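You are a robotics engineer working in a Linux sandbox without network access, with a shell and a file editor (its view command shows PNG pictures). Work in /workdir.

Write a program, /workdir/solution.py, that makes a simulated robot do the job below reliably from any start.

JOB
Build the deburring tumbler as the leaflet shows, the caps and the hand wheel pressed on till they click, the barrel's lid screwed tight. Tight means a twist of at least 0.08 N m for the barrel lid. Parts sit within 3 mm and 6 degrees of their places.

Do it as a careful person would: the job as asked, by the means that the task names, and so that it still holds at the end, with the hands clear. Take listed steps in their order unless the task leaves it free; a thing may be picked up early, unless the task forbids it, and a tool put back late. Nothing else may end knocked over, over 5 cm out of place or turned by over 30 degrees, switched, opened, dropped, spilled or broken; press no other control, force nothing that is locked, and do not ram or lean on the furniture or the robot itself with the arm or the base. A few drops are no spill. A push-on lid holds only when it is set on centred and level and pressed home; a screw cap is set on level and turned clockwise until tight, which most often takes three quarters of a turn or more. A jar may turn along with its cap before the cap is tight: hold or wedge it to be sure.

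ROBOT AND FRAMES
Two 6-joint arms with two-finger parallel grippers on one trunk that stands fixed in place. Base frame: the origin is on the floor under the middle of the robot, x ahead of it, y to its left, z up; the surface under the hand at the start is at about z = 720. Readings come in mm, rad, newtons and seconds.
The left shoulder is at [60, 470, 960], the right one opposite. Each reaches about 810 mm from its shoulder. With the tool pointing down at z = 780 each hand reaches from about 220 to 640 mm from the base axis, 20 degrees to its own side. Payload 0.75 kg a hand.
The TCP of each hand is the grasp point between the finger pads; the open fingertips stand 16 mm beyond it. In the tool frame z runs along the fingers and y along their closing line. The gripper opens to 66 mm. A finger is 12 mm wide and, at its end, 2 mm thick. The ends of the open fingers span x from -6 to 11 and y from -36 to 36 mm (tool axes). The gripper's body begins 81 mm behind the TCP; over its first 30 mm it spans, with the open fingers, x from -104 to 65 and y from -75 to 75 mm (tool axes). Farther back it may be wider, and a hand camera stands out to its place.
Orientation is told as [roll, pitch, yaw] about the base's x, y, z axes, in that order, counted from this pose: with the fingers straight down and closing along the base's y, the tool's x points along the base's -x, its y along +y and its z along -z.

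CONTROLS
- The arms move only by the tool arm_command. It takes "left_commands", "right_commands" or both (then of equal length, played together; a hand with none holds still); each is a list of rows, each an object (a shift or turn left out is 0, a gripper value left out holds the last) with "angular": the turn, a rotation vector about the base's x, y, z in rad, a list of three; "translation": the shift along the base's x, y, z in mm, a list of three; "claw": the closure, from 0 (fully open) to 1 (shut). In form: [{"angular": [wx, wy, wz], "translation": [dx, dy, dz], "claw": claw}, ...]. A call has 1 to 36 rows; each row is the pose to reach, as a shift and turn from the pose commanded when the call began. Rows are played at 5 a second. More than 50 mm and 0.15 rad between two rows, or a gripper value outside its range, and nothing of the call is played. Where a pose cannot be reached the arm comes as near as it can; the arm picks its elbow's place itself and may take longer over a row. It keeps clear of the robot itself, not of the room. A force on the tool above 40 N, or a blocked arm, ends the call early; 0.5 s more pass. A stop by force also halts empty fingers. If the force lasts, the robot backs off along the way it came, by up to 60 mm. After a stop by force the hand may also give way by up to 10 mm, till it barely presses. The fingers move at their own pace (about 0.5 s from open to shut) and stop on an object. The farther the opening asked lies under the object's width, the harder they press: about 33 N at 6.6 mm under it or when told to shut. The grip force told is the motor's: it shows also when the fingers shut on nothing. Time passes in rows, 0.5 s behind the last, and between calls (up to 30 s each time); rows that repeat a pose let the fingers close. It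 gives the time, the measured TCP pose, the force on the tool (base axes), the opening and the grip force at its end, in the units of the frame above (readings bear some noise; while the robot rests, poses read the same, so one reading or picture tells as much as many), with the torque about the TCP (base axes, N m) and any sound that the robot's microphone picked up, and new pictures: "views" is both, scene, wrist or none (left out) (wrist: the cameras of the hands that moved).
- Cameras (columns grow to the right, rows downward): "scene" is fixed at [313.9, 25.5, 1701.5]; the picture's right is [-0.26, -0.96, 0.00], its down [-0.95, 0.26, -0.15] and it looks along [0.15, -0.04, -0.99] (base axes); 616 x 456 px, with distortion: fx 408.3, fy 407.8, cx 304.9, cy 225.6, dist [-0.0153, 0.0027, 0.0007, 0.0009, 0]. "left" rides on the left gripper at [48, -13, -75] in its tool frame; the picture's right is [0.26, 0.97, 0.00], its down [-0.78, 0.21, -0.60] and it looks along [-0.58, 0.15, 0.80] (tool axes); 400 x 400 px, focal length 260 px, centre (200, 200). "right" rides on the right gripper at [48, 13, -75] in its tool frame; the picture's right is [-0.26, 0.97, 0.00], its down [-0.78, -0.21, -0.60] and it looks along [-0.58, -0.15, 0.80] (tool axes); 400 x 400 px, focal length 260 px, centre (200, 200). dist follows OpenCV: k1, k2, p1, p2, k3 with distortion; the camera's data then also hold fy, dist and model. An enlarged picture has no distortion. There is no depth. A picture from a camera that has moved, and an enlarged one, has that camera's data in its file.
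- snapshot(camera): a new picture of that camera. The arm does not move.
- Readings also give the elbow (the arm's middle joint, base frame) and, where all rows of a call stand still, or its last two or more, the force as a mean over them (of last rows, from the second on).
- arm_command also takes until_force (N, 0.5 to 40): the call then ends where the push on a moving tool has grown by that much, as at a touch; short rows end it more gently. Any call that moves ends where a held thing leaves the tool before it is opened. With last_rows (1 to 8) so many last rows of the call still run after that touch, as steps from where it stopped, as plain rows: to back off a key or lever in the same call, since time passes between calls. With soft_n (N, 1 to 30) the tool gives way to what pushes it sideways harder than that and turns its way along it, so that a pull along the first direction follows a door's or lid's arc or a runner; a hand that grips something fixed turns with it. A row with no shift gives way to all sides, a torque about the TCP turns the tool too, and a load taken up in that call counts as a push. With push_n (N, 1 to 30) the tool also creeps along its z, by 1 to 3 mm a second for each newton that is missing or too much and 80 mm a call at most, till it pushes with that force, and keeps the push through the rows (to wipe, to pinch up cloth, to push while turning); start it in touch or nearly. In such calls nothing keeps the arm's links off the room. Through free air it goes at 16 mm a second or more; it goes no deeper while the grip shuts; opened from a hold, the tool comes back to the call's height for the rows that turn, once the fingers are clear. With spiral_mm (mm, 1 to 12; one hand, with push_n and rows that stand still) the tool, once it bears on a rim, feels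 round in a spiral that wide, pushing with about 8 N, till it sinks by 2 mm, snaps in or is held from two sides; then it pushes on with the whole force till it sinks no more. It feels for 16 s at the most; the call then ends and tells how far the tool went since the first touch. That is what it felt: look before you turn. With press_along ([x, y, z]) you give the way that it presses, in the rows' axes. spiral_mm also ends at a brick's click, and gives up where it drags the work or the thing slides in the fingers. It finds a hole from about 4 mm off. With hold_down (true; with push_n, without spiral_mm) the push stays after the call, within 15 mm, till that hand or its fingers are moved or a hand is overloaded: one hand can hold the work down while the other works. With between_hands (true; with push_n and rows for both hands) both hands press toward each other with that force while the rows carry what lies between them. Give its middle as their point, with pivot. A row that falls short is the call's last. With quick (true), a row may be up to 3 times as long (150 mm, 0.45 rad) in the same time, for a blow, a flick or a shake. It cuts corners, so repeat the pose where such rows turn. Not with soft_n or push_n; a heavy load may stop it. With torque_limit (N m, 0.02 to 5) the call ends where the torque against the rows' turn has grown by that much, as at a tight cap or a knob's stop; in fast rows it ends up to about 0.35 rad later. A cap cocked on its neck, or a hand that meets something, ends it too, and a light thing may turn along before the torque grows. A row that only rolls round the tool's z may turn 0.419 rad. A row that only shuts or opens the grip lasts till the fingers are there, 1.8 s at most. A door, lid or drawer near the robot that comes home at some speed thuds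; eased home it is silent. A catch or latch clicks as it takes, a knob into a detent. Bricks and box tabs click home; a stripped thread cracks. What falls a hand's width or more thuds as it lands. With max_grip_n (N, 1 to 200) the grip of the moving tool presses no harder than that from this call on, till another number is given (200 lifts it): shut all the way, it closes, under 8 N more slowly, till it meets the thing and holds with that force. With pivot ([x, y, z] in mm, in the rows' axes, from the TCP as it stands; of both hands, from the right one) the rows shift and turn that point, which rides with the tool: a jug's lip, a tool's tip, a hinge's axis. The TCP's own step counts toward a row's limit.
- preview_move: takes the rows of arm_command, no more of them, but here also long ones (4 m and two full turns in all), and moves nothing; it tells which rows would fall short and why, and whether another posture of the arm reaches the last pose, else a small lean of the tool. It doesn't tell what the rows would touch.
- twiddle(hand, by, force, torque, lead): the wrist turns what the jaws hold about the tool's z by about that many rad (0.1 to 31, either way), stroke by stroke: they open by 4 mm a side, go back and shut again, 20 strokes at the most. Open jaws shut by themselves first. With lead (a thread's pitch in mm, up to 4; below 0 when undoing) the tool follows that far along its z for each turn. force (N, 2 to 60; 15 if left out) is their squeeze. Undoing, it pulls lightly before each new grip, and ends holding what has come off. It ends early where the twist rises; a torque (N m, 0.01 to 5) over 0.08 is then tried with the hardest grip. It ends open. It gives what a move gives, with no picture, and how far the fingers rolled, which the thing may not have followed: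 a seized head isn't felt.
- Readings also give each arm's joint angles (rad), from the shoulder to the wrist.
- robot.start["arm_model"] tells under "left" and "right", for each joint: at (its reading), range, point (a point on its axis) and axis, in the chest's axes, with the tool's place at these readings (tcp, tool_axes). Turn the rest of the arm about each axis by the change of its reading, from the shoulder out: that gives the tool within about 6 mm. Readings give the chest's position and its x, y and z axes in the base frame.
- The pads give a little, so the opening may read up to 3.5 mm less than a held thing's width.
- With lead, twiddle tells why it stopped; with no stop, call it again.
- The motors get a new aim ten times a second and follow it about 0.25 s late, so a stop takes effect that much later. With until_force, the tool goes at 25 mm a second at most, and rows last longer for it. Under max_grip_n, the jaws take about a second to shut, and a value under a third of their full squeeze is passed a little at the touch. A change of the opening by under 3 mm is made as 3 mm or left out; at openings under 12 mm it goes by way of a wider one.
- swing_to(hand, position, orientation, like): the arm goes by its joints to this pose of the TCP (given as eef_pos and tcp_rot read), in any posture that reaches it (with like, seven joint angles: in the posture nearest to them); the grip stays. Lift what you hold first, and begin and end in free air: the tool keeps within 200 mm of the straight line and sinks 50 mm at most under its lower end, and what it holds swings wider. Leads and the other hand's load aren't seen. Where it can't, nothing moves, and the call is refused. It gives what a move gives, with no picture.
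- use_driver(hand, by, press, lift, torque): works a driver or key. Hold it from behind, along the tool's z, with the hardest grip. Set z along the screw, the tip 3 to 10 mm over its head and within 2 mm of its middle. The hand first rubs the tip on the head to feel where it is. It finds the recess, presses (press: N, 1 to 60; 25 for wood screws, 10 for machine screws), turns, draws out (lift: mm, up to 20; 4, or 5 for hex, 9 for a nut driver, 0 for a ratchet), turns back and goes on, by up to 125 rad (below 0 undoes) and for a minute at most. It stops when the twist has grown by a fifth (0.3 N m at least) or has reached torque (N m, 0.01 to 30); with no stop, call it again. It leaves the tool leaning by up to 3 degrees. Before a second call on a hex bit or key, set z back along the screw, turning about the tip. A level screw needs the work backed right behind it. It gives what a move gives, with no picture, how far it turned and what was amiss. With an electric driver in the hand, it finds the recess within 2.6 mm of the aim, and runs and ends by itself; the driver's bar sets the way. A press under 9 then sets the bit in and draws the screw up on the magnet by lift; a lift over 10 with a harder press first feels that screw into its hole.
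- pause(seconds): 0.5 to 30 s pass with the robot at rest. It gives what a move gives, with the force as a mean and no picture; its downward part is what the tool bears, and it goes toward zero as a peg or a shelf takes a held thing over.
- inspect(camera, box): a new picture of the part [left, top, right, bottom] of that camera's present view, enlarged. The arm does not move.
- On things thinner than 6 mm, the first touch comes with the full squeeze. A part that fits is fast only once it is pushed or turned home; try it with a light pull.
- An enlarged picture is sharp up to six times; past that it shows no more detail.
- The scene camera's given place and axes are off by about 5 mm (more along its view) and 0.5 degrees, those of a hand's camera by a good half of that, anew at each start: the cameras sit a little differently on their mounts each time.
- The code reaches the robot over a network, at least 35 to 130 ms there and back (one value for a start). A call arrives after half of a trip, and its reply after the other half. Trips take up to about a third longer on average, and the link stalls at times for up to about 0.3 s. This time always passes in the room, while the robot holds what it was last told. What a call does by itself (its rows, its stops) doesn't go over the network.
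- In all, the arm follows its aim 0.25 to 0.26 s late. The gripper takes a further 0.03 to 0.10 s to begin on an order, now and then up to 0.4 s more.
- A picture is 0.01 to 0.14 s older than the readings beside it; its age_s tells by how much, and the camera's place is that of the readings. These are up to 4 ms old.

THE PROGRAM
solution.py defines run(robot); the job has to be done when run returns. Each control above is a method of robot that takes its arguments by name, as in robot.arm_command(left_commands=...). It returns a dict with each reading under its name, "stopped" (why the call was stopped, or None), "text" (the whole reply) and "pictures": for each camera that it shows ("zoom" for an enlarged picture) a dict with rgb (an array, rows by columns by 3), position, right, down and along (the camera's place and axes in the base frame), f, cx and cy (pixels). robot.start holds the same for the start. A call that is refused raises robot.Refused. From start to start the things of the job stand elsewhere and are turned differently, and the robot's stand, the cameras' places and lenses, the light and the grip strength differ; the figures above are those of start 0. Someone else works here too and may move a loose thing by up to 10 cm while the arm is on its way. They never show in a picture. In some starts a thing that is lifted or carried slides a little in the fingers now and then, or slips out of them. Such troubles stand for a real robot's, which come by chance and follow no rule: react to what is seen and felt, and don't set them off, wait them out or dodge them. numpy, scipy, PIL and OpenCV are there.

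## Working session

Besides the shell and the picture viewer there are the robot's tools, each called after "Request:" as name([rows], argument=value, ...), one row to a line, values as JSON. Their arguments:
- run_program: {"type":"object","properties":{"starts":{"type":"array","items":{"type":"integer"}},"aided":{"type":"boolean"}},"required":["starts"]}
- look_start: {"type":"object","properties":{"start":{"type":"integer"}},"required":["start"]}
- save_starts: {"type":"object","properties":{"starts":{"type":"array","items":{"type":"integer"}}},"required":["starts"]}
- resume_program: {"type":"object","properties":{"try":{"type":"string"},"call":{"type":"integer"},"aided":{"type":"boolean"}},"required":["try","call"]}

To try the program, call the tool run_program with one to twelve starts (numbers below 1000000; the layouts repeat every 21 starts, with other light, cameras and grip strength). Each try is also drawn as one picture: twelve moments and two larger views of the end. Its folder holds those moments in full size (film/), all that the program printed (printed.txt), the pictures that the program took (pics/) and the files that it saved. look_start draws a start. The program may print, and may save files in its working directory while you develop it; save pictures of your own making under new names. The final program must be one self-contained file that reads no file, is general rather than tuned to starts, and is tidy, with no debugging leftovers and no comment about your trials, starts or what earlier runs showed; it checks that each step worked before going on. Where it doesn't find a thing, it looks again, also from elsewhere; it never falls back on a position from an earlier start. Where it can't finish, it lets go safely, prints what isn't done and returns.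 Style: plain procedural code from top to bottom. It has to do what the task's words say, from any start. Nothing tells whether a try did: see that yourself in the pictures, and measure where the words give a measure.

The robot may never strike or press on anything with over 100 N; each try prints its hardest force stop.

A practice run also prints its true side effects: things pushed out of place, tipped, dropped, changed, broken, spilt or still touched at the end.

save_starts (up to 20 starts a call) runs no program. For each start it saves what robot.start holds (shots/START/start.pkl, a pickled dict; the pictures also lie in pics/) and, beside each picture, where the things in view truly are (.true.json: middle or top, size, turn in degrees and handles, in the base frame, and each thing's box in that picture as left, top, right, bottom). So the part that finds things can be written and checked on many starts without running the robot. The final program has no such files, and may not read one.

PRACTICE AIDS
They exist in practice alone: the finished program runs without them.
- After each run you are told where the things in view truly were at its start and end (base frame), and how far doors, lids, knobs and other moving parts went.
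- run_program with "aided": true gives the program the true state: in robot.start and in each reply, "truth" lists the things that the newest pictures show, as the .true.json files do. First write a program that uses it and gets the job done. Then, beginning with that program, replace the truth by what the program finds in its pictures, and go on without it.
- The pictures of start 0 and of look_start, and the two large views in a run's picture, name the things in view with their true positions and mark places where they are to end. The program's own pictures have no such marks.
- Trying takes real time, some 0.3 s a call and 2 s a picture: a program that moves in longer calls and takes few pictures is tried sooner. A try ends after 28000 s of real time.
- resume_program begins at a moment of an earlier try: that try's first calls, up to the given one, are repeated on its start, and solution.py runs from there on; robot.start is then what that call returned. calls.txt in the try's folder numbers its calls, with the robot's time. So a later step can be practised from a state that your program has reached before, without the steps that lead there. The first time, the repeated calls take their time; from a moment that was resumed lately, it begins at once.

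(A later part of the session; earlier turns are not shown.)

```bash
cd /workdir && cat src/i_handling.py src/j_fitting.py
```

```text
# ---------------------------------------------------------------- picking up and putting down

def loose_parts():
    return [name for name in PARTS if name in S.things and S.things[name].shape and name not in S.fitted
            and not carrier(name)]


def hand_view(hand):
    view = snapshot(hand)
    observe(view, hand + " fingers")
    return view


def seen(view, name, least=0.45):
    return (observe(view, name, least) or 0) >= least


def check_table(view):
    """Makes sure that the picture shows no bare wood where a thing should stand."""
    view.place = place(view.camera + " camera")
    for name in ["base"] + loose_parts():
        inside = outline(view, S.things[name].shape, place(name))
        scale = view.focal / norm(middle(name) - view.place[:3, 3])
        bare = likeness(view, "wood")[grown(1 - inside, 4 * scale) == 0]
        if len(bare) > 60 * scale ** 2 and bare.sum() > min(0.9 * len(bare), 1000 * scale ** 2) and not seen(view, name):
            raise Trouble(f"the {name} is no longer where it was")


def aim_at(hand, name):
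    """Looks at a part before the fingers; it may have been pushed a little."""
    view = hand_view(hand)
    for shift, angle in ((2, 3), (7, 8)):
        stir(name, spread([shift, shift, 0], [0, 0, angle * (kind(name) not in ROUND or abs(place(name)[2, 2]) < 0.7)]))
        if seen(view, name):
            return view
    raise Trouble(f"the {name} is not where it was")


def grasp(plan):
    """Shuts the fingers on a part, after a last look at it."""
    name, hand, grip = plan.name, plan.hand, plan.grip
    relabel(name, plan.taken)
    travel(hand, backed(place(name) @ grip.approach, 40), claw=0.0)
    check_table(aim_at(hand, name))
    check_table(scene_view(apply(place("base"), WORK_AREA)))
    set_claw(hand, grip.opening)
    move(hand, backed(place(name) @ grip.approach, 28))
    move(hand, place(name) @ grip.approach, 10)
    trim(hand, place(name) @ grip.approach)
    view = hand_view(hand)
    if not seen(view, name, 0.3) or norm(difference(place(name) @ grip.approach, place(hand))[:3]) > 4:
        move(hand, backed(place(hand), 40))
        raise Trouble(f"the {name} is not between the fingers")
    plan.origin = place(name) @ grip.approach @ inverse(grip.tool)
    shut(hand, grip.width)
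    hold(hand, name, grip)


def take(plan):
    say("==== take", plan.name, plan.hand, plan.grip.tilt, plan.grip.width, round(plan.effort, 1), inbase(plan.name))
    if plan.hand != S.busy:
        park(S.busy)
        S.busy = plan.hand
    grasp(plan)
    S.carried[plan.hand] = plan
    move(plan.hand, shifted(place(plan.hand), Z * 30))
    check_hold(plan.name, hand_view(plan.hand))


def hold(hand, name, grip):
    """The part now rides in the hand, centred and squared by the fingers."""
    adopt(name, hand)
    thing, ideal = S.things[name], inverse(grip.tool)
    spot = apply(grip.tool, PAD)
    rotation = turn(Y * turn_vector(thing.local[:3, :3] @ ideal[:3, :3].T)[1]) @ ideal[:3, :3]
    thing.local = pose(apply(thing.local, spot) * [1, 0, 1] - rotation @ spot, rotation)
    about_pads = lever(thing.local, PAD)
    rows = np.zeros((6, len(S.covariance)))
    rows[:, thing.slot] = np.linalg.inv(about_pads) @ np.diag([1, 0, 1, 0, 1, 0]) @ about_pads
    rewrite(name, rows)
    shake(name, spread([0.4, 0.2, 0.4], [0.4, 0.7, 0.4]))


def shake(name, sigma, slide=np.zeros(6)):
    """A held part may have moved by this much about the pads, in the tool's axes."""
    thing = S.things[name]
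    root = np.linalg.solve(lever(thing.local, PAD), np.c_[np.diag(sigma), slide])
    S.covariance[thing.slot, thing.slot] += root @ root.T


def check_hold(name, view):
    """Looks at a held part, which may have slid in the fingers.  Tells whether it found it."""
    hand = carrier(name)
    if S.arms[hand].width < 5:
        raise Trouble(f"the {name} has slipped out of the fingers")
    down = place(hand)[2, :3] * [1, 0, 1]
    for slide, swing in ((1.5, 1.5), (4, 7), (6, 15)):
        shake(name, spread([slide / 4, 0.1, slide / 4], [0.2, swing, 0.2]), np.r_[down * slide, 0, 0, 0])
        if seen(view, name, 0.5):
            say("hold", name, fmt(difference(S.things[name].local, inverse(S.carried[hand].grip.tool))))
            return True
    return False


def tool_for(name, goal):
    """The pose of the hand that brings its part to the goal."""
    return goal @ inverse(S.things[name].local)


def let_go(name, parent, opening):
    """Opens the fingers and backs away."""
    hand = carrier(name)
    relax(hand)
    set_claw(hand, opening)
    adopt(name, parent)
    S.carried.pop(hand, None)
    move(hand, backed(place(hand), 35))


def put_down(name, spot):
    """Sets a held part down at a pose, and looks at it."""
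    hand = carrier(name)
    travel(hand, shifted(tool_for(name, spot), Z * 25))
    view = hand_view(hand)
    check_hold(name, view)
    check_table(view)
    goal = tool_for(name, spot)
    move(hand, shifted(goal, Z * 4), 10)
    trim(hand, shifted(goal, Z * 4), 2.0)
    move(hand, shifted(goal, Z * -1), 3)
    press(hand, [shifted(goal, Z * -2)], -2 * Z, place(name)[:3, 3])
    let_go(name, "table", S.carried[hand].grip.opening)
    put(name, "table", pose(np.r_[place(name)[:2, 3], spot[2, 3]], spot[:3, :3]), spread([0.5, 0.5, 0.03], 0.03))
    aim_at(hand, name)


def fetch(hand, names, goal):
    """Takes one of the parts with a grip that reaches the goal, moving it nearer first if need be."""
    plan = choose_way(hand, names, goal)
    if plan.detour:
        take(plan)
        put_down(plan.name, plan.goal)
        plan = choose([hand], plan.name, place(plan.name), goal, FITTING_GRIPS[kind(plan.name)])
        if plan is None:
            raise Trouble(f"no grip takes the {kind(names[0])} to its place")
    take(plan)
    return plan


def view_from(hand, point, azimuth, spin, distance):
    """Takes a hand to where its camera looks at the point.  Tells whether there is such a pose."""
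    for tilt in np.arange(0, 0.8, 0.1):
        tool = gaze(hand, point, aimed(bearing(hand, point) + azimuth, tilt, spin), distance)
        if easy_posture(hand, tool, 580) is not None and min(hand_gaps(tool, 66, obstacles(hand))) > 25:
            travel(hand, tool, claw=0.0)
            return True
    return False


def calibrate(hand):
    """Learns the arm's and its camera's errors from several views of the base."""
    good = 0
    for azimuth, spin, distance in ((0, 0, 270), (0.5, 0, 215), (-0.5, 0, 215), (0, 0.3, 200)):
        if view_from(hand, apply(place("base"), [0, 0, 20]), azimuth, spin, distance):
            view = hand_view(hand)
            if not good:
                balance_colours(view)
            good += seen(view, "base")
    if good < 2:
        raise Trouble(f"the {hand} camera does not see the base where it was")
    S.calibrated.add(hand)

# ---------------------------------------------------------------- fitting parts
# A part is lowered leaning and a little beside its place, so that one edge dips in.  It is then slid along till
# that edge meets its wall, where the rest follows.  Shifts, leans (degrees) and forces are in the base's axes.

def posed(name, goal, shift, lean=(0, 0)):
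    """The tool's pose that holds a part so far from its goal, with its top leaning toward x and y."""
    rotation = turn(np.array([-lean[1], lean[0], 0]) * DEG)
    return tool_for(name, place("base") @ pose(goal[:3, 3] + shift, rotation @ goal[:3, :3]))


def offset(name, goal):
    return (inverse(place("base")) @ place(name))[:3, 3] - goal[:3, 3]


def hover(name, goal, shift, lean, way=Z):
    """Brings a held part to just before its place, and looks at both."""
    hand = carrier(name)
    travel(hand, posed(name, goal, shift + way * 22, lean))
    move(hand, posed(name, goal, shift + way * 3, lean))
    view = hand_view(hand)
    if not seen(view, "base", 0.3):
        check_table(scene_view(apply(place("base"), WORK_AREA)))
    if not check_hold(name, view):
        raise Trouble(f"the {name} has slipped in the fingers")
    trim(hand, posed(name, goal, shift, lean), 1.2)
    say("hover", offset(name, goal))


def guide(name, goal, shift, lean=(0, 0), force=(0, 0, 0)):
    """Leads a held part on while pushing it.  Gives how far it then is from its goal."""
    press(carrier(name), [posed(name, goal, shift, lean)], place("base")[:3, :3] @ force, place(name)[:3, 3])
    say("guide", shift, force, "->", offset(name, goal), place("base")[:3, :3].T @ S.readings[carrier(name) + "_contact_force"])
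    return offset(name, goal)


def sink(name, goal):
    """Sinks the pan or a block into its hollow.  Tells whether it went in."""
    side = 1 if goal[1, 3] > 5 else -1
    lean = np.array([-1.5, 2.5 * side] if name == "pan" else [-6, 4.5 * side])
    hover(name, goal, np.array([2.5, -2.5 * side, 15]), lean)
    guide(name, goal, [2.5, -2.5 * side, 9], lean)
    guide(name, goal, [2.5, -2.5 * side, 8], lean, [0, 0, -3])
    guide(name, goal, [-2, 1.5 * side, 7], lean, [-1, 2.5 * side, -3.5])
    if guide(name, goal, [-1, side, 3], lean / 2, [0, side, -3.5])[2] > 7:
        return False
    return guide(name, goal, [0, 0, -1], force=[0, 0, -5])[2] < 3.5


def lay_roller(name, goal):
    lean = np.array([-7, 0])
    hover(name, goal, np.array([4.0, 0, 25]), lean)
    guide(name, goal, [4, 0, 12], lean)
    guide(name, goal, [-2.5, 0, 11], lean)
    guide(name, goal, [-2, 0, 1])
    return guide(name, goal, [0, 0, -1], force=[0, 0, -3])[2] < 2.5


def poise(name, goal, shift, lean, above=0.0):
    """Brings a held part to an exact pose, by way of one a little higher."""
    guide(name, goal, np.array(shift) + Z * above, lean)
    trim(carrier(name), posed(name, goal, shift, lean), 0.8)
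    say("poise", offset(name, goal))


def heard(sound):
    return any(line.startswith("heard") and sound in line for line in S.readings["text"].splitlines())


def click_cap(name, goal):
    side = np.sign(goal[1, 3])
    lean = np.array([0, 14 * side])
    hover(name, goal, np.array([0, 3.0 * side, 16]), lean)
    poise(name, goal, [0, 3 * side, 9.3], lean, 2)
    poise(name, goal, [0, -1.8 * side, 9.3], lean, 0.5)
    guide(name, goal, [0, -2 * side, 6], lean * -0.15)
    if guide(name, goal, [0, -side, 3])[2] > 7:
        return False
    poise(name, goal, [0, 0, 3.5], (0, 0))
    guide(name, goal, [0, 0, -1], force=[0, 0, -3])
    for force in range(6, 34, 3):
        guide(name, goal, [0, 0, -1 - force / 10], force=[0, 0, -force])
        if heard("snap"):
            return True
        if norm(S.readings["right_contact_force"]) > 35:
            return False
    return False


def look(hand, *names):
    view = hand_view(hand)
    return all([seen(view, name, 0.4) for name in names])


def brace_roller():
    """The left hand grips the drive roller, far from the wheel."""
    spot, things, options = apply(place("base"), [-30, -21, 47.3]), obstacles("left", ["drive"]), []
    for spin in (90, -90):
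        for tilt in range(30, 61, 5):
            rotation = place("base")[:3, :3] @ aimed(90 * DEG, tilt * DEG, spin * DEG)
            tool = pose(spot - rotation @ PAD, rotation)
            fingers, body = hand_gaps(tool, 28, things)
            if fingers > 0.5 and body > 8:
                options.append((strain("left", tool) + tilt / 30, spin, tool))
    effort, _, tool = min(options, key=lambda option: option[:2], default=(np.inf, 0, None))
    if effort == np.inf:
        raise Trouble("the left hand cannot get at the drive roller")
    local = inverse(place("base")) @ tool
    travel("left", backed(tool, 45), claw=1 - 28 / 66)
    look("left", "base", "drive")
    move("left", backed(place("base") @ local, 14))
    look("left", "base", "drive")
    trim("left", backed(place("base") @ local, 14))
    move("left", place("base") @ local, 5)
    trim("left", place("base") @ local)
    shut("left", 18)
    relax("left")


def push_together(forces, points, rests):
    """Each hand pushes with its force, and makes up for how far it has drifted across the roller."""
    aims, axes = {}, place("base")[:3, :3]
    for hand, force, point, rest, across in zip(HANDS, forces, points, rests, ([0, 0.5, 0], [0, 0.5, 0.5])):
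        arm = S.arms[hand]
        drift = axes @ (axes.T @ difference(place(hand), rest)[:3] * across)
        arm.wish = joints_for(hand, shifted(forward(arm, arm.wish + arm.offsets) @ S.things[hand].local, -drift), arm.wish)
        arm.bias = bias_for(arm, axes @ force, point)
        aims[hand] = at_rest(arm, arm.wish) + arm.bias
    count = int(max(abs(aims[hand] - S.arms[hand].aim).max() for hand in HANDS) / 0.008) + 2
    return command({hand: np.linspace(S.arms[hand].aim, aims[hand], count + 1)[1:] for hand in HANDS})


def push_wheel(name, goal):
    lean = np.array([-10, 0])
    hover(name, goal, np.array([17, 0, 1.5]), lean, X)
    guide(name, goal, [11.5, 0, 1.5], lean)
    guide(name, goal, [9, 0, -0.5], lean)
    guide(name, goal, [6, 0, -0.5])
    if guide(name, goal, [1.5, 0, 0], force=[-1.5, 0, 0])[0] > 6:
        return False
    relax("right")
    brace_roller()
    points, rests = (apply(place("left"), PAD), place(name)[:3, 3]), [place(hand) for hand in HANDS]
    wishes, snapped = [S.arms[hand].wish for hand in HANDS], False
    for force in range(2, 32, 2):
        side = min(force, 10.5)
        down = min(3 + force / 2 + 0.7 * (force - side), 23)
        reply = push_together(([side, 0, -down], [-force, 0, -1]), points, rests)
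        snapped = heard("snap")
        R = place("base")[:3, :3]
        say(force, down, offset(name, goal), R.T @ difference(place("left"), rests[0])[:3],
            R.T @ S.readings["right_contact_force"], R.T @ S.readings["left_contact_force"])
        if snapped or reply["stopped"] or norm(offset(name, goal)) > 7 \
                or max(norm(reply[hand + "_contact_force"]) for hand in HANDS) > 35:
            break
    for hand, wish in zip(HANDS, wishes):
        S.arms[hand].wish = wish
    push_together(np.zeros((2, 3)), points, [place(hand) for hand in HANDS])
    relax("left")
    set_claw("left", 28)
    move("left", backed(place("left"), 45))
    park("left")
    return snapped


def swivelled(goal, point, angle):
    """The barrel's pose with its neck raised by an angle about a point on it."""
    return pose(apply(goal, point), turn(Y * angle)) @ pose(-apply(goal, point)) @ goal


def lay_barrel(name, goal):
    """The barrel comes down bottom first, then swivels in the fingers till it lies flat."""
    heel, pads = [-23, 0, 0], apply(inverse(S.things[name].local), PAD)
    hover(name, swivelled(goal, heel, SLANT), np.array([0, 0, 7]), (0, 0))
    guide(name, swivelled(goal, heel, SLANT), [0, 0, 0])
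    rotation = place("right")[:3, :3]
    way = [pose(apply(place("base") @ swivelled(goal, heel, angle), pads) - rotation @ PAD, rotation)
           for angle in np.linspace(SLANT, 0, 4)[1:]]
    for part in (way[:2], way[2:]):
        press("right", part, -2 * Z, apply(place("right"), PAD))
        say("swivel", apply(inverse(place("base")) @ place("right"), PAD) - apply(goal, pads), S.readings["right_contact_force"])
    press("right", [shifted(way[-1], -Z)], -5 * Z, apply(place("right"), PAD))
    miss = apply(inverse(place("base")) @ place("right"), PAD) - apply(goal, pads)
    say("swivel", miss, S.readings["right_contact_force"])
    settle(name, "right", inverse(place("right")) @ place("base") @ shifted(goal, X * miss[0]), spread([0.5, 0.5, 1.5], 1))
    return miss[2] < 3



# ---------------------------------------------------------------- the lid
# The left hand holds the lid still, and the right hand turns the barrel into it, stroke by stroke.

def roll_pose(roll):
    """The right hand at the barrel, rolled about the barrel's axis."""
    return backed(place("base") @ pose([10, 0, AXIS], turn(X * roll * DEG)) @ grips(0, 180, (18,), 56)[0].tool, 1.0)


def roll_hand(start, end):
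    follow("right", straight("right", S.arms["right"].wish, [roll_pose(roll) for roll in np.linspace(start, end, 5)]), 12)


def grip_barrel():
    """The right hand takes hold of the barrel on the rollers, and centres it between their flanges."""
    travel("right", backed(roll_pose(0), 45), claw=0.0)
    stir("barrel", spread(0.7, 0.5))
    look("right", "base", "barrel")
    move("right", roll_pose(0), 8)
    trim("right", roll_pose(0), 0.7)
    shut("right", 56)
    adopt("barrel", "right")
    shake("barrel", spread([0.3, 1, 0.5], [1, 0.3, 1]))
    look("right", "barrel")
    say("grip", offset("barrel", BARREL))
    centred = pose(place("base")[:3, :3] @ -offset("barrel", BARREL)) @ place("right")
    press("right", [centred], np.zeros(3), centred[:3, 3])
    say("seat", offset("barrel", BARREL))


def set_lid(name, goal):
    """Hooks the lid's near edge over the neck, and pushes the lid on."""
    way = goal[:3, 0]
    look("left", "barrel", name)
    mouth = pose(apply(inverse(place("base")) @ place("barrel"), [0, 0, 98]), goal[:3, :3])
    say("mouth", mouth[:3, 3])
    leaning = pose(mouth[:3, 3], turn(np.cross(way, X) * 10 * DEG) @ goal[:3, :3])
    poise(name, leaning, 2.5 * way - 5 * X, (0, 0))
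    guide(name, leaning, 2.5 * way + 3 * X, force=X)
    guide(name, leaning, -1.5 * way + 3 * X, force=2 * X - 3 * way)
    guide(name, mouth, -0.5 * way + 7 * X, force=3 * X)
    if guide(name, mouth, 7 * X, force=3 * X)[0] > 3.5:
        return True
    guide(name, mouth, -8 * X)
    return False


def lid_height():
    """How far the lid's rim is from the barrel's bottom, as the left camera sees it."""
    loosen("barrel", spread([0.1, 0.1, 0.5], [0.1, 0.1, 0]))
    if not seen(snapshot("left"), "barrel"):
        raise Trouble("the barrel is not in line with the lid")
    return -S.things["barrel"].local[2, 3]


def tighten(name, goal):
    """Turns the barrel till the lid is drawn home and the twist rises.  Tells whether it came to that."""
    settle("barrel", name, pose([0, 0, -92]), spread([0.3, 0.3, 1.5], [0.5, 0.5, 0]))
    rolls, heights, twists = np.linspace(22, -22, 4), [], []
    for stroke in range(36):
        set_claw("right", 64)
        heights.append(lid_height())
        home = heights[-1] < LID_HOME + 1.5
        say("height", heights[-1], offset("barrel", BARREL))
        if home and stroke > 1 and heights[-2] - heights[-1] < 0.1:
            return True
        if stroke > 7 and heights[-8] - heights[-1] < 0.5:
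            return False
        press("left", [posed(name, goal, X * (LID_HOME - heights[-1]) - 0.5 * Z)], np.zeros(3), place(name)[:3, 3])
        roll_hand(rolls[-1] if stroke else 0, rolls[0])
        shut("right", 56, 14)
        twists.append([])
        for start, end in zip(rolls, rolls[1:]):
            roll_hand(start, end)
            twists[-1].append(place("base")[:3, 0] @ S.readings["right_wrist_torque"])
            say("twist", twists[-1][-1], place("base")[:3, 0] @ S.readings["left_wrist_torque"], S.readings["right_grip_force"])
            free = np.median([earlier[len(twists[-1]) - 1] for earlier in twists[:-1]]) if stroke else 0.25
            if home and twists[-1][-1] > free + 0.2:
                return True
    return False


def screw_lid(name, goal):
    way = goal[:3, 0]
    hover(name, goal, -20 * X + 2 * way, (0, 0), way)
    grip_barrel()
    if not any(set_lid(name, goal) for _ in range(3)):
        let_go("barrel", "base", 66)
        park("right")
        return False
    return finish_lid(name, goal)


def finish_lid(name, goal):
    S.carried.pop("left", None)
    tight = tighten(name, goal)
    set_claw("right", 66)
    height = lid_height()
    say("final height", height)
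    move("right", backed(place("right"), 45))
    settle("barrel", "base", BARREL, spread([0.5, 0.5, 1.5], [0.7, 0.7, 0]))
    set_claw("left", 50)
    settle(name, "barrel", pose([0, 0, height], turn(-Z * 45 * DEG)), spread([0.2, 0.2, 0.3], [0.3, 0.3, 0]))
    move("left", backed(place("left"), 45))
    park("left")
    return tight and height < LID_HOME + 1.2
```

```bash
cd /workdir && cat src/k_finding.py src/l_job.py; cat dev/dev.py exp/full.py tools/log.sh
```

```text
# ---------------------------------------------------------------- finding things

ON_SIDE, ON_END, OVERTURNED = turn(Y * np.pi / 2), turn(X * np.pi / 2), turn(X * np.pi)
# For each kind of part: its colour, the area that shows it, and the ways it may lie (height, axes, least like turn).
KINDS = {
    "barrel": ("yellow", (1200, 9000), [(0, np.eye(3), 0), (28, LYING[:3, :3], 360)]),
    "pan": ("pale", (3000, 9500), [(0, np.eye(3), 180)]),
    "drive": ("red", (700, 2600), [(20, LYING[:3, :3], 360)]),
    "idle": ("grey", (1100, 3600), [(20, LYING[:3, :3], 180)]),
    "wheel": ("black", (600, 2200), [(0, np.eye(3), 0), (18, OVERTURNED, 0)]),
    "lid": ("black", (400, 1600), [(0, np.eye(3), 0)]),
    "cap": ("orange", (180, 2200), [(0, np.eye(3), 180)]),
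    "block": ("pale", (90, 2600), [(0, np.eye(3), 180), (8, ON_SIDE, 360), (12, ON_END, 360)])}
PARTS = ["barrel", "pan", "drive", "idle", "wheel", "lid"] + [f"{part} {n}" for part in ("cap", "block") for n in range(1, 5)]
WORK_AREA = corners([-400, -190, 0], [330, 200, 0])


def on_table(position, rotation):
    """A pose relative to the table, from a position and axes in the robot's frame."""
    return inverse(place("table")) @ pose(position, rotation)


def outline(view, shape, where):
    mask = np.zeros(view.image.shape[:2], np.uint8)
    for body in shape.bodies:
        points = apply(where, body)
        if apply(inverse(view.place), points)[:, 2].min() > 5:
            cv2.fillConvexPoly(mask, cv2.convexHull(np.round(project(view, points) * 8).astype(np.int32)), 1, shift=3)
    return mask


def grown(mask, pixels):
    return cv2.dilate(mask, cv2.getStructuringElement(cv2.MORPH_ELLIPSE, (2 * int(pixels) + 1,) * 2))


def patches(view, mask, height):
    """The outline and the area of each patch of a mask, laid on a level over the table."""
    result = []
    for contour in cv2.findContours(mask.astype(np.uint8), cv2.RETR_EXTERNAL, cv2.CHAIN_APPROX_SIMPLE)[0]:
        if len(contour) > 3:
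            points = on_level(view, contour[:, 0], place("table")[2, 3] + height)[:, :2].astype(np.float32)
            result.append((points, cv2.contourArea(points)))
    return sorted(result, key=lambda patch: -patch[1])


def balance_colours(view):
    """Judges a camera's colour cast by the wood around the base."""
    spots = np.array([[x, y, 0] for x in range(-260, 261, 10) for y in range(-160, 161, 10) if abs(x) > 110 or abs(y) > 80])
    view.place = place(view.camera + " camera")
    pixels = project(view, apply(place("base"), spots))
    colours = lookup(cv2.blur(view.image, (3, 3)), pixels[in_frame(view, pixels)][None])[0] + 1
    colours = colours[colours[:, 1] > 0.6 * np.median(colours[:, 1])]
    factors = (WOOD / np.median(colours / colours[:, 1:2], axis=0)).astype(np.float32)
    S.balance[view.camera] = S.balance[view.camera] * factors
    view.image, view.maps = view.image * factors, {}


def scene_view(points=None):
    """A picture from the scene camera: all of its view, or the part that holds the points."""
    view = snapshot("scene") if points is None else close_up("scene", points)
    view.place = place("scene camera")
    return view


def find_base():
    """The base is the blue patch of its size; a yellow arrow marks its far end."""
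    view = scene_view()
    red, _, blue = cv2.split(cv2.GaussianBlur(view.image, (0, 0), 1.0) + 4)
    bluish = (blue - red) / (blue + red)
    for points, _ in patches(view, bluish > np.median(bluish) + 0.2, 20):
        centre, (length, width), angle = cv2.minAreaRect(points)
        if abs(max(length, width) - 180) > 22 or abs(min(length, width) - 116) > 20:
            continue
        frame = on_table([*centre, place("table")[2, 3]], turn(Z * (angle + 90 * (width > length)) * DEG))
        settle("base", "table", frame, spread([6, 6, 0.03], [0.03, 0.03, 3]), BASE)
        balance_colours(view)
        view = scene_view(apply(place("base"), corners([-110, -80, 0], [110, 80, 20])))
        if (observe(view, "base") or 0) < 0.4:
            return False
        view.place = place("scene camera")
        arrows = project(view, apply(place("base"), [[[66, -43, 20], [-66, 43, 20]]]))
        ahead, behind = lookup(cv2.blur(likeness(view, "yellow"), (9, 9)), arrows)[0]
        if behind > ahead:
            relabel("base", pose(rotation=turn(Z * np.pi)))
        return True
    return False


def sides(points):
    """Start, direction and length of the straight sides of a patch, which lies to their left."""
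    ends = cv2.approxPolyDP(points, 7, True)[::int(np.sign(cv2.contourArea(points, True))), 0].astype(float)
    ends = np.c_[ends, np.full(len(ends), place("table")[2, 3])]
    return [(a, unit(b - a), norm(b - a)) for a, b in zip(ends, np.roll(ends, -1, axis=0))]


def find_surroundings():
    """Finds the table's edge before the left arm, and the leaflet that stands behind the base."""
    view = scene_view()
    wood = cv2.morphologyEx((likeness(view, "wood") > 0.5).astype(np.uint8), cv2.MORPH_OPEN, np.ones((3, 3)))
    table = cv2.convexHull(patches(view, wood, 0)[0][0])
    inward = place("base")[:3, 3] - S.arms["left"].shoulder
    start, along, _ = max(sides(table), key=lambda side: side[2] * (np.cross(Z, side[1]) @ inward))
    settle("edge", "table", on_table(start, turn(Z * heading(along))), np.zeros(6))
    fronts = []
    for points, area in patches(view, likeness(view, "pale") > 0.5, 0):
        for start, along, length in sides(points) if area > 12000 else ():
            before = start + along * length / 2 - np.cross(Z, along) * 12
            if 250 < length < 460 and lookup(wood, project(view, before[None, None]))[0, 0] \
                    and cv2.pointPolygonTest(table, tuple(before[:2] + 24 * np.cross(Z, along)[:2]), False) > 0:
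                fronts.append((norm(before - place("base")[:3, 3]), start, along, length))
    if fronts:
        _, start, along, length = min(fronts, key=lambda front: front[0])
        settle("leaflet", "table", on_table(start + along * max(length / 2, 202), turn(Z * heading(along))), np.zeros(6), LEAFLET)
    return bool(fronts)


def agreement(view, part, where, blockers):
    """How well a part's outline holds its colour, and nothing but that."""
    shape, tint = SHAPES[part], KINDS[part][0]
    colour = likeness(view, tint) if part != "drive" else np.maximum(likeness(view, tint), likeness(view, "grey"))
    inside = outline(view, shape, where)
    around = grown(inside, 3 * view.focal / norm(where[:3, 3] - view.place[:3, 3]) + 1) - inside
    clear = sum((outline(view, *blocker) for blocker in blockers), 0 * inside) == 0
    return float(colour[(inside > 0) & clear].sum() / (((inside > 0) & clear).sum() + 1)
                 - colour[(around > 0) & clear].sum() / (((around > 0) & clear).sum() + 1))


def fit_part(view, part, spot, direction, blockers):
    """The score and the pose of the likeliest way in which a part lies at a spot."""
    shape, best = SHAPES[part], (0.0, None)
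    pixel = project(view, spot)
    for height, rotation, period in KINDS[part][2]:
        step = 180 if shape.radius > 55 else 15
        for yaw in direction + np.arange(0, max(period, 1), step) * DEG:
            frame = pose([0, 0, place("table")[2, 3] + height], turn(Z * yaw) @ rotation)
            centre = apply(frame, shape.middle if part != "drive" else 0 * X)
            frame = shifted(frame, on_level(view, pixel, centre[2]) - centre)
            errors = lever(pose(apply(frame, shape.middle)), frame[:3, 3]) * spread([4, 4, 0.1], [0.1, 0.1, 6 if period else 0.1])
            change, _, share, _ = match(view, shape, frame, errors @ errors.T, blockers)
            frame = nudged(frame, change)
            best = max(best, (share + agreement(view, part, frame, blockers), frame), key=lambda option: option[0])
        if best[0] > 1.55:
            break
    return best


def find_parts(names, overview):
    """Finds loose parts in a picture of the table.  Gives the names of those that it did not find."""
    for name in names:
        if name in S.things:
            S.things[name].shape, S.things[name].parent = None, "table"
    camera = overview.camera
    overview.place = place(camera + " camera")
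    missing = []
    for part, (tint, (least, most), _) in KINDS.items():
        wanted = [name for name in names if kind(name) == part]
        blockers = [(thing.shape, place(name)) for name, thing in S.things.items() if thing.shape and name not in ("rest", camera)]
        taken = grown(sum(outline(overview, *blocker) for blocker in blockers), 2)
        mask = cv2.morphologyEx(((likeness(overview, tint) > 0.4) & (taken == 0)).astype(np.uint8), cv2.MORPH_CLOSE, np.ones((3, 3)))
        found = []
        for points, area in patches(overview, mask, 20) if wanted else ():
            centre, (length, width), angle = cv2.minAreaRect(points)
            spot = np.r_[centre, place("table")[2, 3] + 20]
            if least < area < most and max(length, width) < 2.3 * SHAPES[part].radius + 10 and apply(inverse(place("edge")), spot)[1] > 0:
                reach = SHAPES[part].radius + 10
                view = scene_view(spot + corners([-reach, -reach, 0], [reach, reach, 0])) if camera == "scene" else overview
                near = [blocker for blocker in blockers if norm(apply(blocker[1], blocker[0].middle) - spot) < blocker[0].radius + 3 * reach]
                found.append((*fit_part(view, part, spot, (angle + 90 * (width > length)) * DEG, near), view))
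                say(part, apply(inverse(place("base")), spot), round(area), found[-1][0])
        found = sorted((option for option in found if option[0] > 1.0), key=lambda option: -option[0])
        for name, (_, frame, view) in zip(wanted, found):
            loose = spread([4, 4, 4 if part in ROLLERS else 0.03], [0.03, 0.03, 4 * (part not in ROUND or abs(frame[2, 2]) < 0.7)])
            put(name, "table", frame, loose)
            observe(view, name)
        missing += wanted[len(found):]
    return missing


def put(name, parent, where, sigma):
    """Takes a part to be at a pose; its errors are given in the robot's axes."""
    settle(name, parent, inverse(place(parent)) @ where, np.zeros(6))
    S.things[name].shape = SHAPES[kind(name)]
    stir(name, sigma)


def stir(name, sigma):
    """A part may have moved by this much about its middle, in the robot's axes."""
    root = np.linalg.solve(lever(place(name), middle(name)), np.diag(sigma))
    S.covariance[S.things[name].slot, S.things[name].slot] += root @ root.T

# ---------------------------------------------------------------- the job

def step(part, goal, fit, opening, way=Z, hand="right", coming=None):
    """A step of the leaflet: the part's place on the base, how it is fitted, and the pose in which it comes."""
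    return SimpleNamespace(part=part, goal=goal, fit=fit, opening=opening, way=way, hand=hand, coming=coming)


LID = pose(BARREL[:3, 3] - LID_HOME * X, turn(X * 45 * DEG) @ BARREL[:3, :3])
STEPS = [
    step("pan", pose([0, 0, 10]), sink, 66),
    *[step("block", pose([x, y, 10]), sink, 30) for x, y in SOCKETS[::-1]],
    step("drive", shifted(LYING, [0, -21, 47.4]), lay_roller, 26),
    step("idle", shifted(LYING, [0, 21, 47.4]), lay_roller, 26),
    *[step("cap", pose([x, y, 47]), click_cap, 36) for x, y in SOCKETS],
    step("wheel", pose([91, -21, 47.3], turn(X * np.pi) @ LYING[:3, :3]), push_wheel, 54, X),
    step("barrel", BARREL, lay_barrel, 66, coming=swivelled(BARREL, [0, 0, 66], SLANT)),
    step("lid", LID, screw_lid, 50, -X, "left", shifted(LID, [-10, 0, 4]))]


def steps_left():
    return [todo for todo in STEPS if not any(todo is done for done in S.fitted.values())]


def misfit(name, goal):
    """How far a part is from its place, as a share of what is allowed."""
    now = inverse(place("base")) @ place(name)
    angle = angle_between(now[:3, 2], goal[:3, 2])
    if kind(name) not in ROUND + ROLLERS:
        angle = max(angle, abs(wrap(heading(now[:3, 0]) - heading(goal[:3, 0]), np.pi)))
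    centre = S.things[name].shape.middle
    return max(norm(apply(now, centre) - apply(goal, centre)) / 3, angle / (6 * DEG))


def in_place(view, name):
    """Whether a picture shows a fitted part at its place; None if it does not show the part."""
    stir(name, spread(1.0, 1.5))
    share = observe(view, name)
    say("in place", name, share, round(misfit(name, S.fitted[name].goal), 2), inbase(name))
    return None if share is None or 0.25 < share < 0.4 else share >= 0.4 and misfit(name, S.fitted[name].goal) < 0.8


def fix_in_place(name):
    """A part that is seen to be seated is where its seat holds it."""
    if kind(name) in ("barrel", "lid"):
        return
    now, goal = S.things[name].local, S.fitted[name].goal
    flip = turn(Z * np.pi * (now[:3, 0] @ goal[:3, 0] < 0))
    settle(name, "base", goal @ pose(rotation=flip), spread([0.4, 0.4, 0.5], 0.5))


def do_step(todo):
    names = [name for name in loose_parts() if kind(name) == todo.part]
    if not names:
        raise Trouble(f"no {todo.part} is to be seen")
    plan = fetch(todo.hand, names, place("base") @ (todo.goal if todo.coming is None else todo.coming))
    name, hand = plan.name, plan.hand
    goal = inverse(place("base")) @ plan.goal if todo.coming is None else todo.goal
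    for _ in range(3):
        if todo.fit(name, goal):
            break
        say("FIT FAILED", name)
        if hand not in S.carried:
            raise Trouble(f"the {name} is not fast")
        relax(hand)
        move(hand, shifted(place(hand), place("base")[:3, :3] @ todo.way * 15))
    else:
        raise Trouble(f"the {name} does not go into its place")
    S.fitted[name] = todo
    if carrier(name):
        let_go(name, "base", todo.opening)
        view = hand_view(hand)
        observe(view, "base")
        if not in_place(view, name):
            raise Trouble(f"the {name} is not seen at its place")
        fix_in_place(name)
    say("done", name, true(name))


def free_hand(hand):
    """Puts back what a hand carries, lets go of anything else, and parks the hand."""
    arm, plan = S.arms[hand], S.carried.get(hand)
    relax(hand)
    if plan and arm.width > 5:
        try:
            move(hand, shifted(backed(place(hand), 8), Z * 15))
            put_down(plan.name, plan.origin)
        except (Trouble, S.robot.Refused) as trouble:
            print("Could not put the part back:", trouble)
    S.carried.pop(hand, None)
    if arm.width < 60:
        set_claw(hand, arm.width + 10)
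    for name in load_of(hand):
        adopt(name, "base")
    if min(hand_gaps(place(hand), arm.width, obstacles(hand))) < 10:
        move(hand, backed(place(hand), 35))
    park(hand)


def survey():
    """Finds the base and the loose parts afresh, and checks what has been fitted."""
    if "base" in S.things:
        stir("base", spread([0.7, 0.7, 0], [0, 0, 0.4]))
        view = scene_view(apply(place("base"), corners([-110, -60, 0], [110, 60, 60])))
    if not ("base" in S.things and seen(view, "base", 0.35)):
        if not find_base():
            raise Trouble("the base is not to be seen")
        view = scene_view(apply(place("base"), corners([-110, -60, 0], [110, 60, 60])))
    if "leaflet" not in S.things and not find_surroundings():
        raise Trouble("the leaflet is not to be seen")
    for name in list(S.fitted):
        if in_place(view, name) is False:
            del S.fitted[name]
        else:
            fix_in_place(name)
    lost = [name for name in PARTS if name not in S.fitted and not still_there(name)]
    lost = lost and find_parts(lost, scene_view(apply(place("base"), WORK_AREA)))
    if "rest" not in S.things and not set(ROLLERS) & set(lost):
        centre = (place("drive")[:3, 3] + place("idle")[:3, 3]) / 2
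        settle("rest", "table", pose(centre * [1, 1, 0], turn(Z * heading(place("drive")[:3, 2]))), np.zeros(6), REST)
    for hand in HANDS:
        if hand not in S.calibrated:
            calibrate(hand)
            park(hand)
            find_surroundings()
    for hand, x, y in (("left", -190, -60), ("right", 170, -60), ("right", 170, 90), ("right", -60, 60), ("left", 0, -120)):
        if lost and view_from(hand, apply(place("base"), [x, y, 0]), 0, 0, 260):
            lost = find_parts(lost, hand_view(hand))
            park(hand)
    say("survey", lost, [(name, inbase(name)) for name in loose_parts()])


def still_there(name):
    """Whether the scene camera shows a loose part where it was thought to be."""
    if name not in S.things or not S.things[name].shape:
        return False
    view = scene_view(apply(place(name), np.vstack(S.things[name].shape.bodies)))
    stir(name, spread([1.5, 1.5, 0], [0, 0, 2]))
    return seen(view, name, 0.6) and agreement(view, kind(name), place(name), in_the_way(view, name)) > 0.3


def run(robot):
    set_up(robot)
    for _ in range(10):
        try:
            for hand in HANDS:
                free_hand(hand)
            survey()
            if not steps_left():
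                break
            for todo in steps_left():
                do_step(todo)
        except (Trouble, robot.Refused) as trouble:
            print("Trouble:", trouble)
            say("TROUBLE", trouble)
    else:
        for hand in HANDS:
            try:
                free_hand(hand)
            except (Trouble, robot.Refused) as trouble:
                print("Trouble:", trouble)
    print("Not done:", ", ".join(todo.part for todo in steps_left()) or "nothing")
"""development harness: loads the sources, records calls"""
import glob,sys,pickle,json,time,os
sys.path[:0]=['/workdir/dev','/workdir/tools']
from PIL import Image
import rec
np.set_printoptions(linewidth=200,suppress=True,precision=2)
BT=pose([491,-110,720],turn([0,0,-135*DEG]))
LOG=open('dev.txt','w') if '/runs/' in os.getcwd() else sys.stdout
def say(*a): print(f'[{getattr(S.robot,"n",0)}]',*a,file=LOG,flush=True)
def fmt(d): return str(np.r_[d[:3],d[3:]/DEG].round(2))
def overlay(view,items,blockers=(),k=2,gam=.8,col=(255,0,255),crop=None):
    im=cv2.resize((255*(np.clip(view.image,0,255)/255)**gam).astype(np.uint8),None,fx=k,fy=k,interpolation=cv2.INTER_CUBIC)
    A=[]
    for it in items:
        if isinstance(it,str): sh,pl,bl=S.things[it].shape,place(it),in_the_way(view,it)
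        else: (sh,pl),bl=it,list(blockers)
        P=visible_edges(view,sh,pl,bl)[0]
        for u in project(view,P):
            cv2.circle(im,tuple(np.round(((u+.5)*k-.5)*16).astype(int)),8,col,-1,cv2.LINE_AA,4);A.append(u*k)
    if crop and A:
        A=np.array(A);lo=np.maximum(A.min(0)-crop,0).astype(int);hi=(A.max(0)+crop).astype(int);im=im[lo[1]:hi[1],lo[0]:hi[0]]
    return im
def shot(view,names,tag='',k=2):
    view.place=place(view.camera+' camera')
    Image.fromarray(overlay(view,names,k=k)).save(f'o{S.robot.n:04d}{tag}.jpg',quality=88)
def from_truth(truth):
    """puts the parts where the truth says"""
    kinds={'chip pan':'pan','bearing block':'block','drive roller':'drive','idle roller':'idle','tumbler barrel':'barrel','bearing cap':'cap','hand wheel':'wheel','barrel lid':'lid','tumbler base':'base'}
    n={}
    for t in truth:
        k=kinds.get(t['name'])
        if not k: continue
        n[k]=n.get(k,0)+1;name=f'{k} {n[k]}' if k in('block','cap') else k
        c=np.array(t['centre']);R=turn(Z*t['yaw']*DEG)
        if k in('drive','idle'):
            a=turn(Z*(t['yaw']+90)*DEG)@X
            if a@BT[:3,0]<0:a=-a
            T=pose(c-a*(11 if k=='drive' else 0)-TABLE*Z,np.c_[Z,np.cross(a,Z),a]);sg=spread([.3,.6,.6],[.6,.1,.1])
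        else: T=pose([c[0],c[1],0],R);sg=spread([.5,.5,.03],[.03,.03,.5])
        settle(name,'table',T,sg,SHAPES[k])
    for t in truth:
        if t['name']=='leaflet' and t['size'][0]>400:
            R=turn(Z*t['yaw']*DEG);settle('leaflet','table',pose(np.r_[t['centre'][:2],0]-R@Y*96.5,R),spread(1,.1),LEAFLET)
    if 'leaflet' not in S.things: settle('leaflet','table',pose(apply(BT,[10,200,0])-TABLE*Z,BT[:3,:3]),spread(1,.1),LEAFLET)
    settle('edge','table',pose(apply(BT,[0,-200,0])-TABLE*Z,BT[:3,:3]),np.zeros(6))
    a,b=S.things['drive'].local,S.things['idle'].local;c=(a[:3,3]+b[:3,3])/2
    settle('rest','table',pose([c[0],c[1],0],turn(Z*heading(a[:3,2]))),spread(1,.1),REST)
def checkpoint(tag):
    d={k:v for k,v in S.__dict__.items() if k!='robot'};d['fitted']={n:[s is t for s in STEPS].index(True) for n,t in S.fitted.items()}
    for v in S.lenses.values(): v.maps={}
    pickle.dump((S.robot.n,d),open(f'cp_{tag}.pkl','wb'));say('checkpoint',tag)
def restore(robot,path):
    n,d=pickle.load(open(path,'rb'));S.__dict__.update(d);S.robot=robot;robot.n=n;S.fitted={n:STEPS[i] for n,i in S.fitted.items()}
    for name,t in S.things.items():
        k=name.split()[0]
        if k in SHAPES and t.shape: t.shape=SHAPES[k]
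        if name.endswith('fingers'): t.shape=finger_shape(S.arms[k].width)
    if 'trunk' not in S.things: settle('trunk',None,pose([0,0,960]),np.zeros(6),TRUNK)
    if 'edge' not in S.things: settle('edge','table',pose(apply(BT,[0,-200,0])-TABLE*Z,BT[:3,:3]),np.zeros(6))
_observe=observe
def observe(view,name,*a,**k):
    c=view.camera+' camera';A=place(name);rel=inverse(place(c))@A;sd=np.sqrt(np.diag(doubt(name,c)))
    sh=_observe(view,name,*a,**k)
    if 'fingers' not in name or (sh or 0)<.7: say('  obs',view.camera,int(view.focal),name,sh and round(sh,2),fmt(difference(place(name),place(c)@rel)),'sd',fmt(sd))
    view.seen=getattr(view,'seen',[])+[name]
    if '/runs/' in os.getcwd():
        if not hasattr(view,'n'): view.n=S.robot.n
        view.place=place(c);Image.fromarray(overlay(view,view.seen,k=2 if view.camera!='scene' else 2)).save(f'o{view.n:04d}.jpg',quality=85)
    return sh
def st(hand,T=None):
    r=S.readings
    return f"{hand} "+(fmt(difference(place(hand),T)) if T is not None else '')+f" F{r[hand+'_contact_force']} w{r[hand+'_grip_width']} g{r[hand+'_grip_force']} t{r['clock']}"
def extra(r): return [l for l in r['text'].split('\n') if not l.startswith(('left_','right_','clock','chest','truth','right joints','left joints','stops so far')) and l.strip()]
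def inbase(name): return fmt(difference(inverse(place('base'))@place(name),np.eye(4)))

_command=command
def command(aims,claw=None,**o):
    r=_command(aims,claw,**o)
    e=extra(r)
    if e or r['stopped']: say('   !!',r['stopped'],e)
    return r
def true(name):
    """the truth of the nearest thing, in the base's frame"""
    t=S.readings.get('truth') or []
    c=middle(name);b=[x for x in t if x['name']=='tumbler base']
    if not t: return ''
    x=min(t,key=lambda x:norm(np.array(x['centre'])-c))
    B=pose(np.array(b[0]['centre'])-10*Z,turn(Z*b[0]['yaw']*DEG)) if b else place('base')
    return f"TRUE {x['name']} {apply(inverse(B),x['centre']).round(1)} yaw {x['yaw']} tilt {x['tilt']} "+(f"base {b[0]['centre']} {b[0]['yaw']}" if b else '')
_run=run
_do_step=do_step
def do_step(todo):
    checkpoint(f"{[s is todo for s in STEPS].index(True):02d}{todo.part}");_do_step(todo)
def run(robot):
    import traceback
    try: _run(rec.Rec(robot))
    except Exception: say(traceback.format_exc());raise
    say('END',time.process_time())
#!/bin/bash
d=${2:-$(ls -d /workdir/runs/* | tail -n 1)}
echo $d; grep -v " obs " $d/dev.txt | sed 's/np.float64//g; s/base \[491.0, -110.0, 730.0\] -135.0//; s/ (0, 0, 0)//' | cut -c1-${W:-170} | tail -n ${1:-80}
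```

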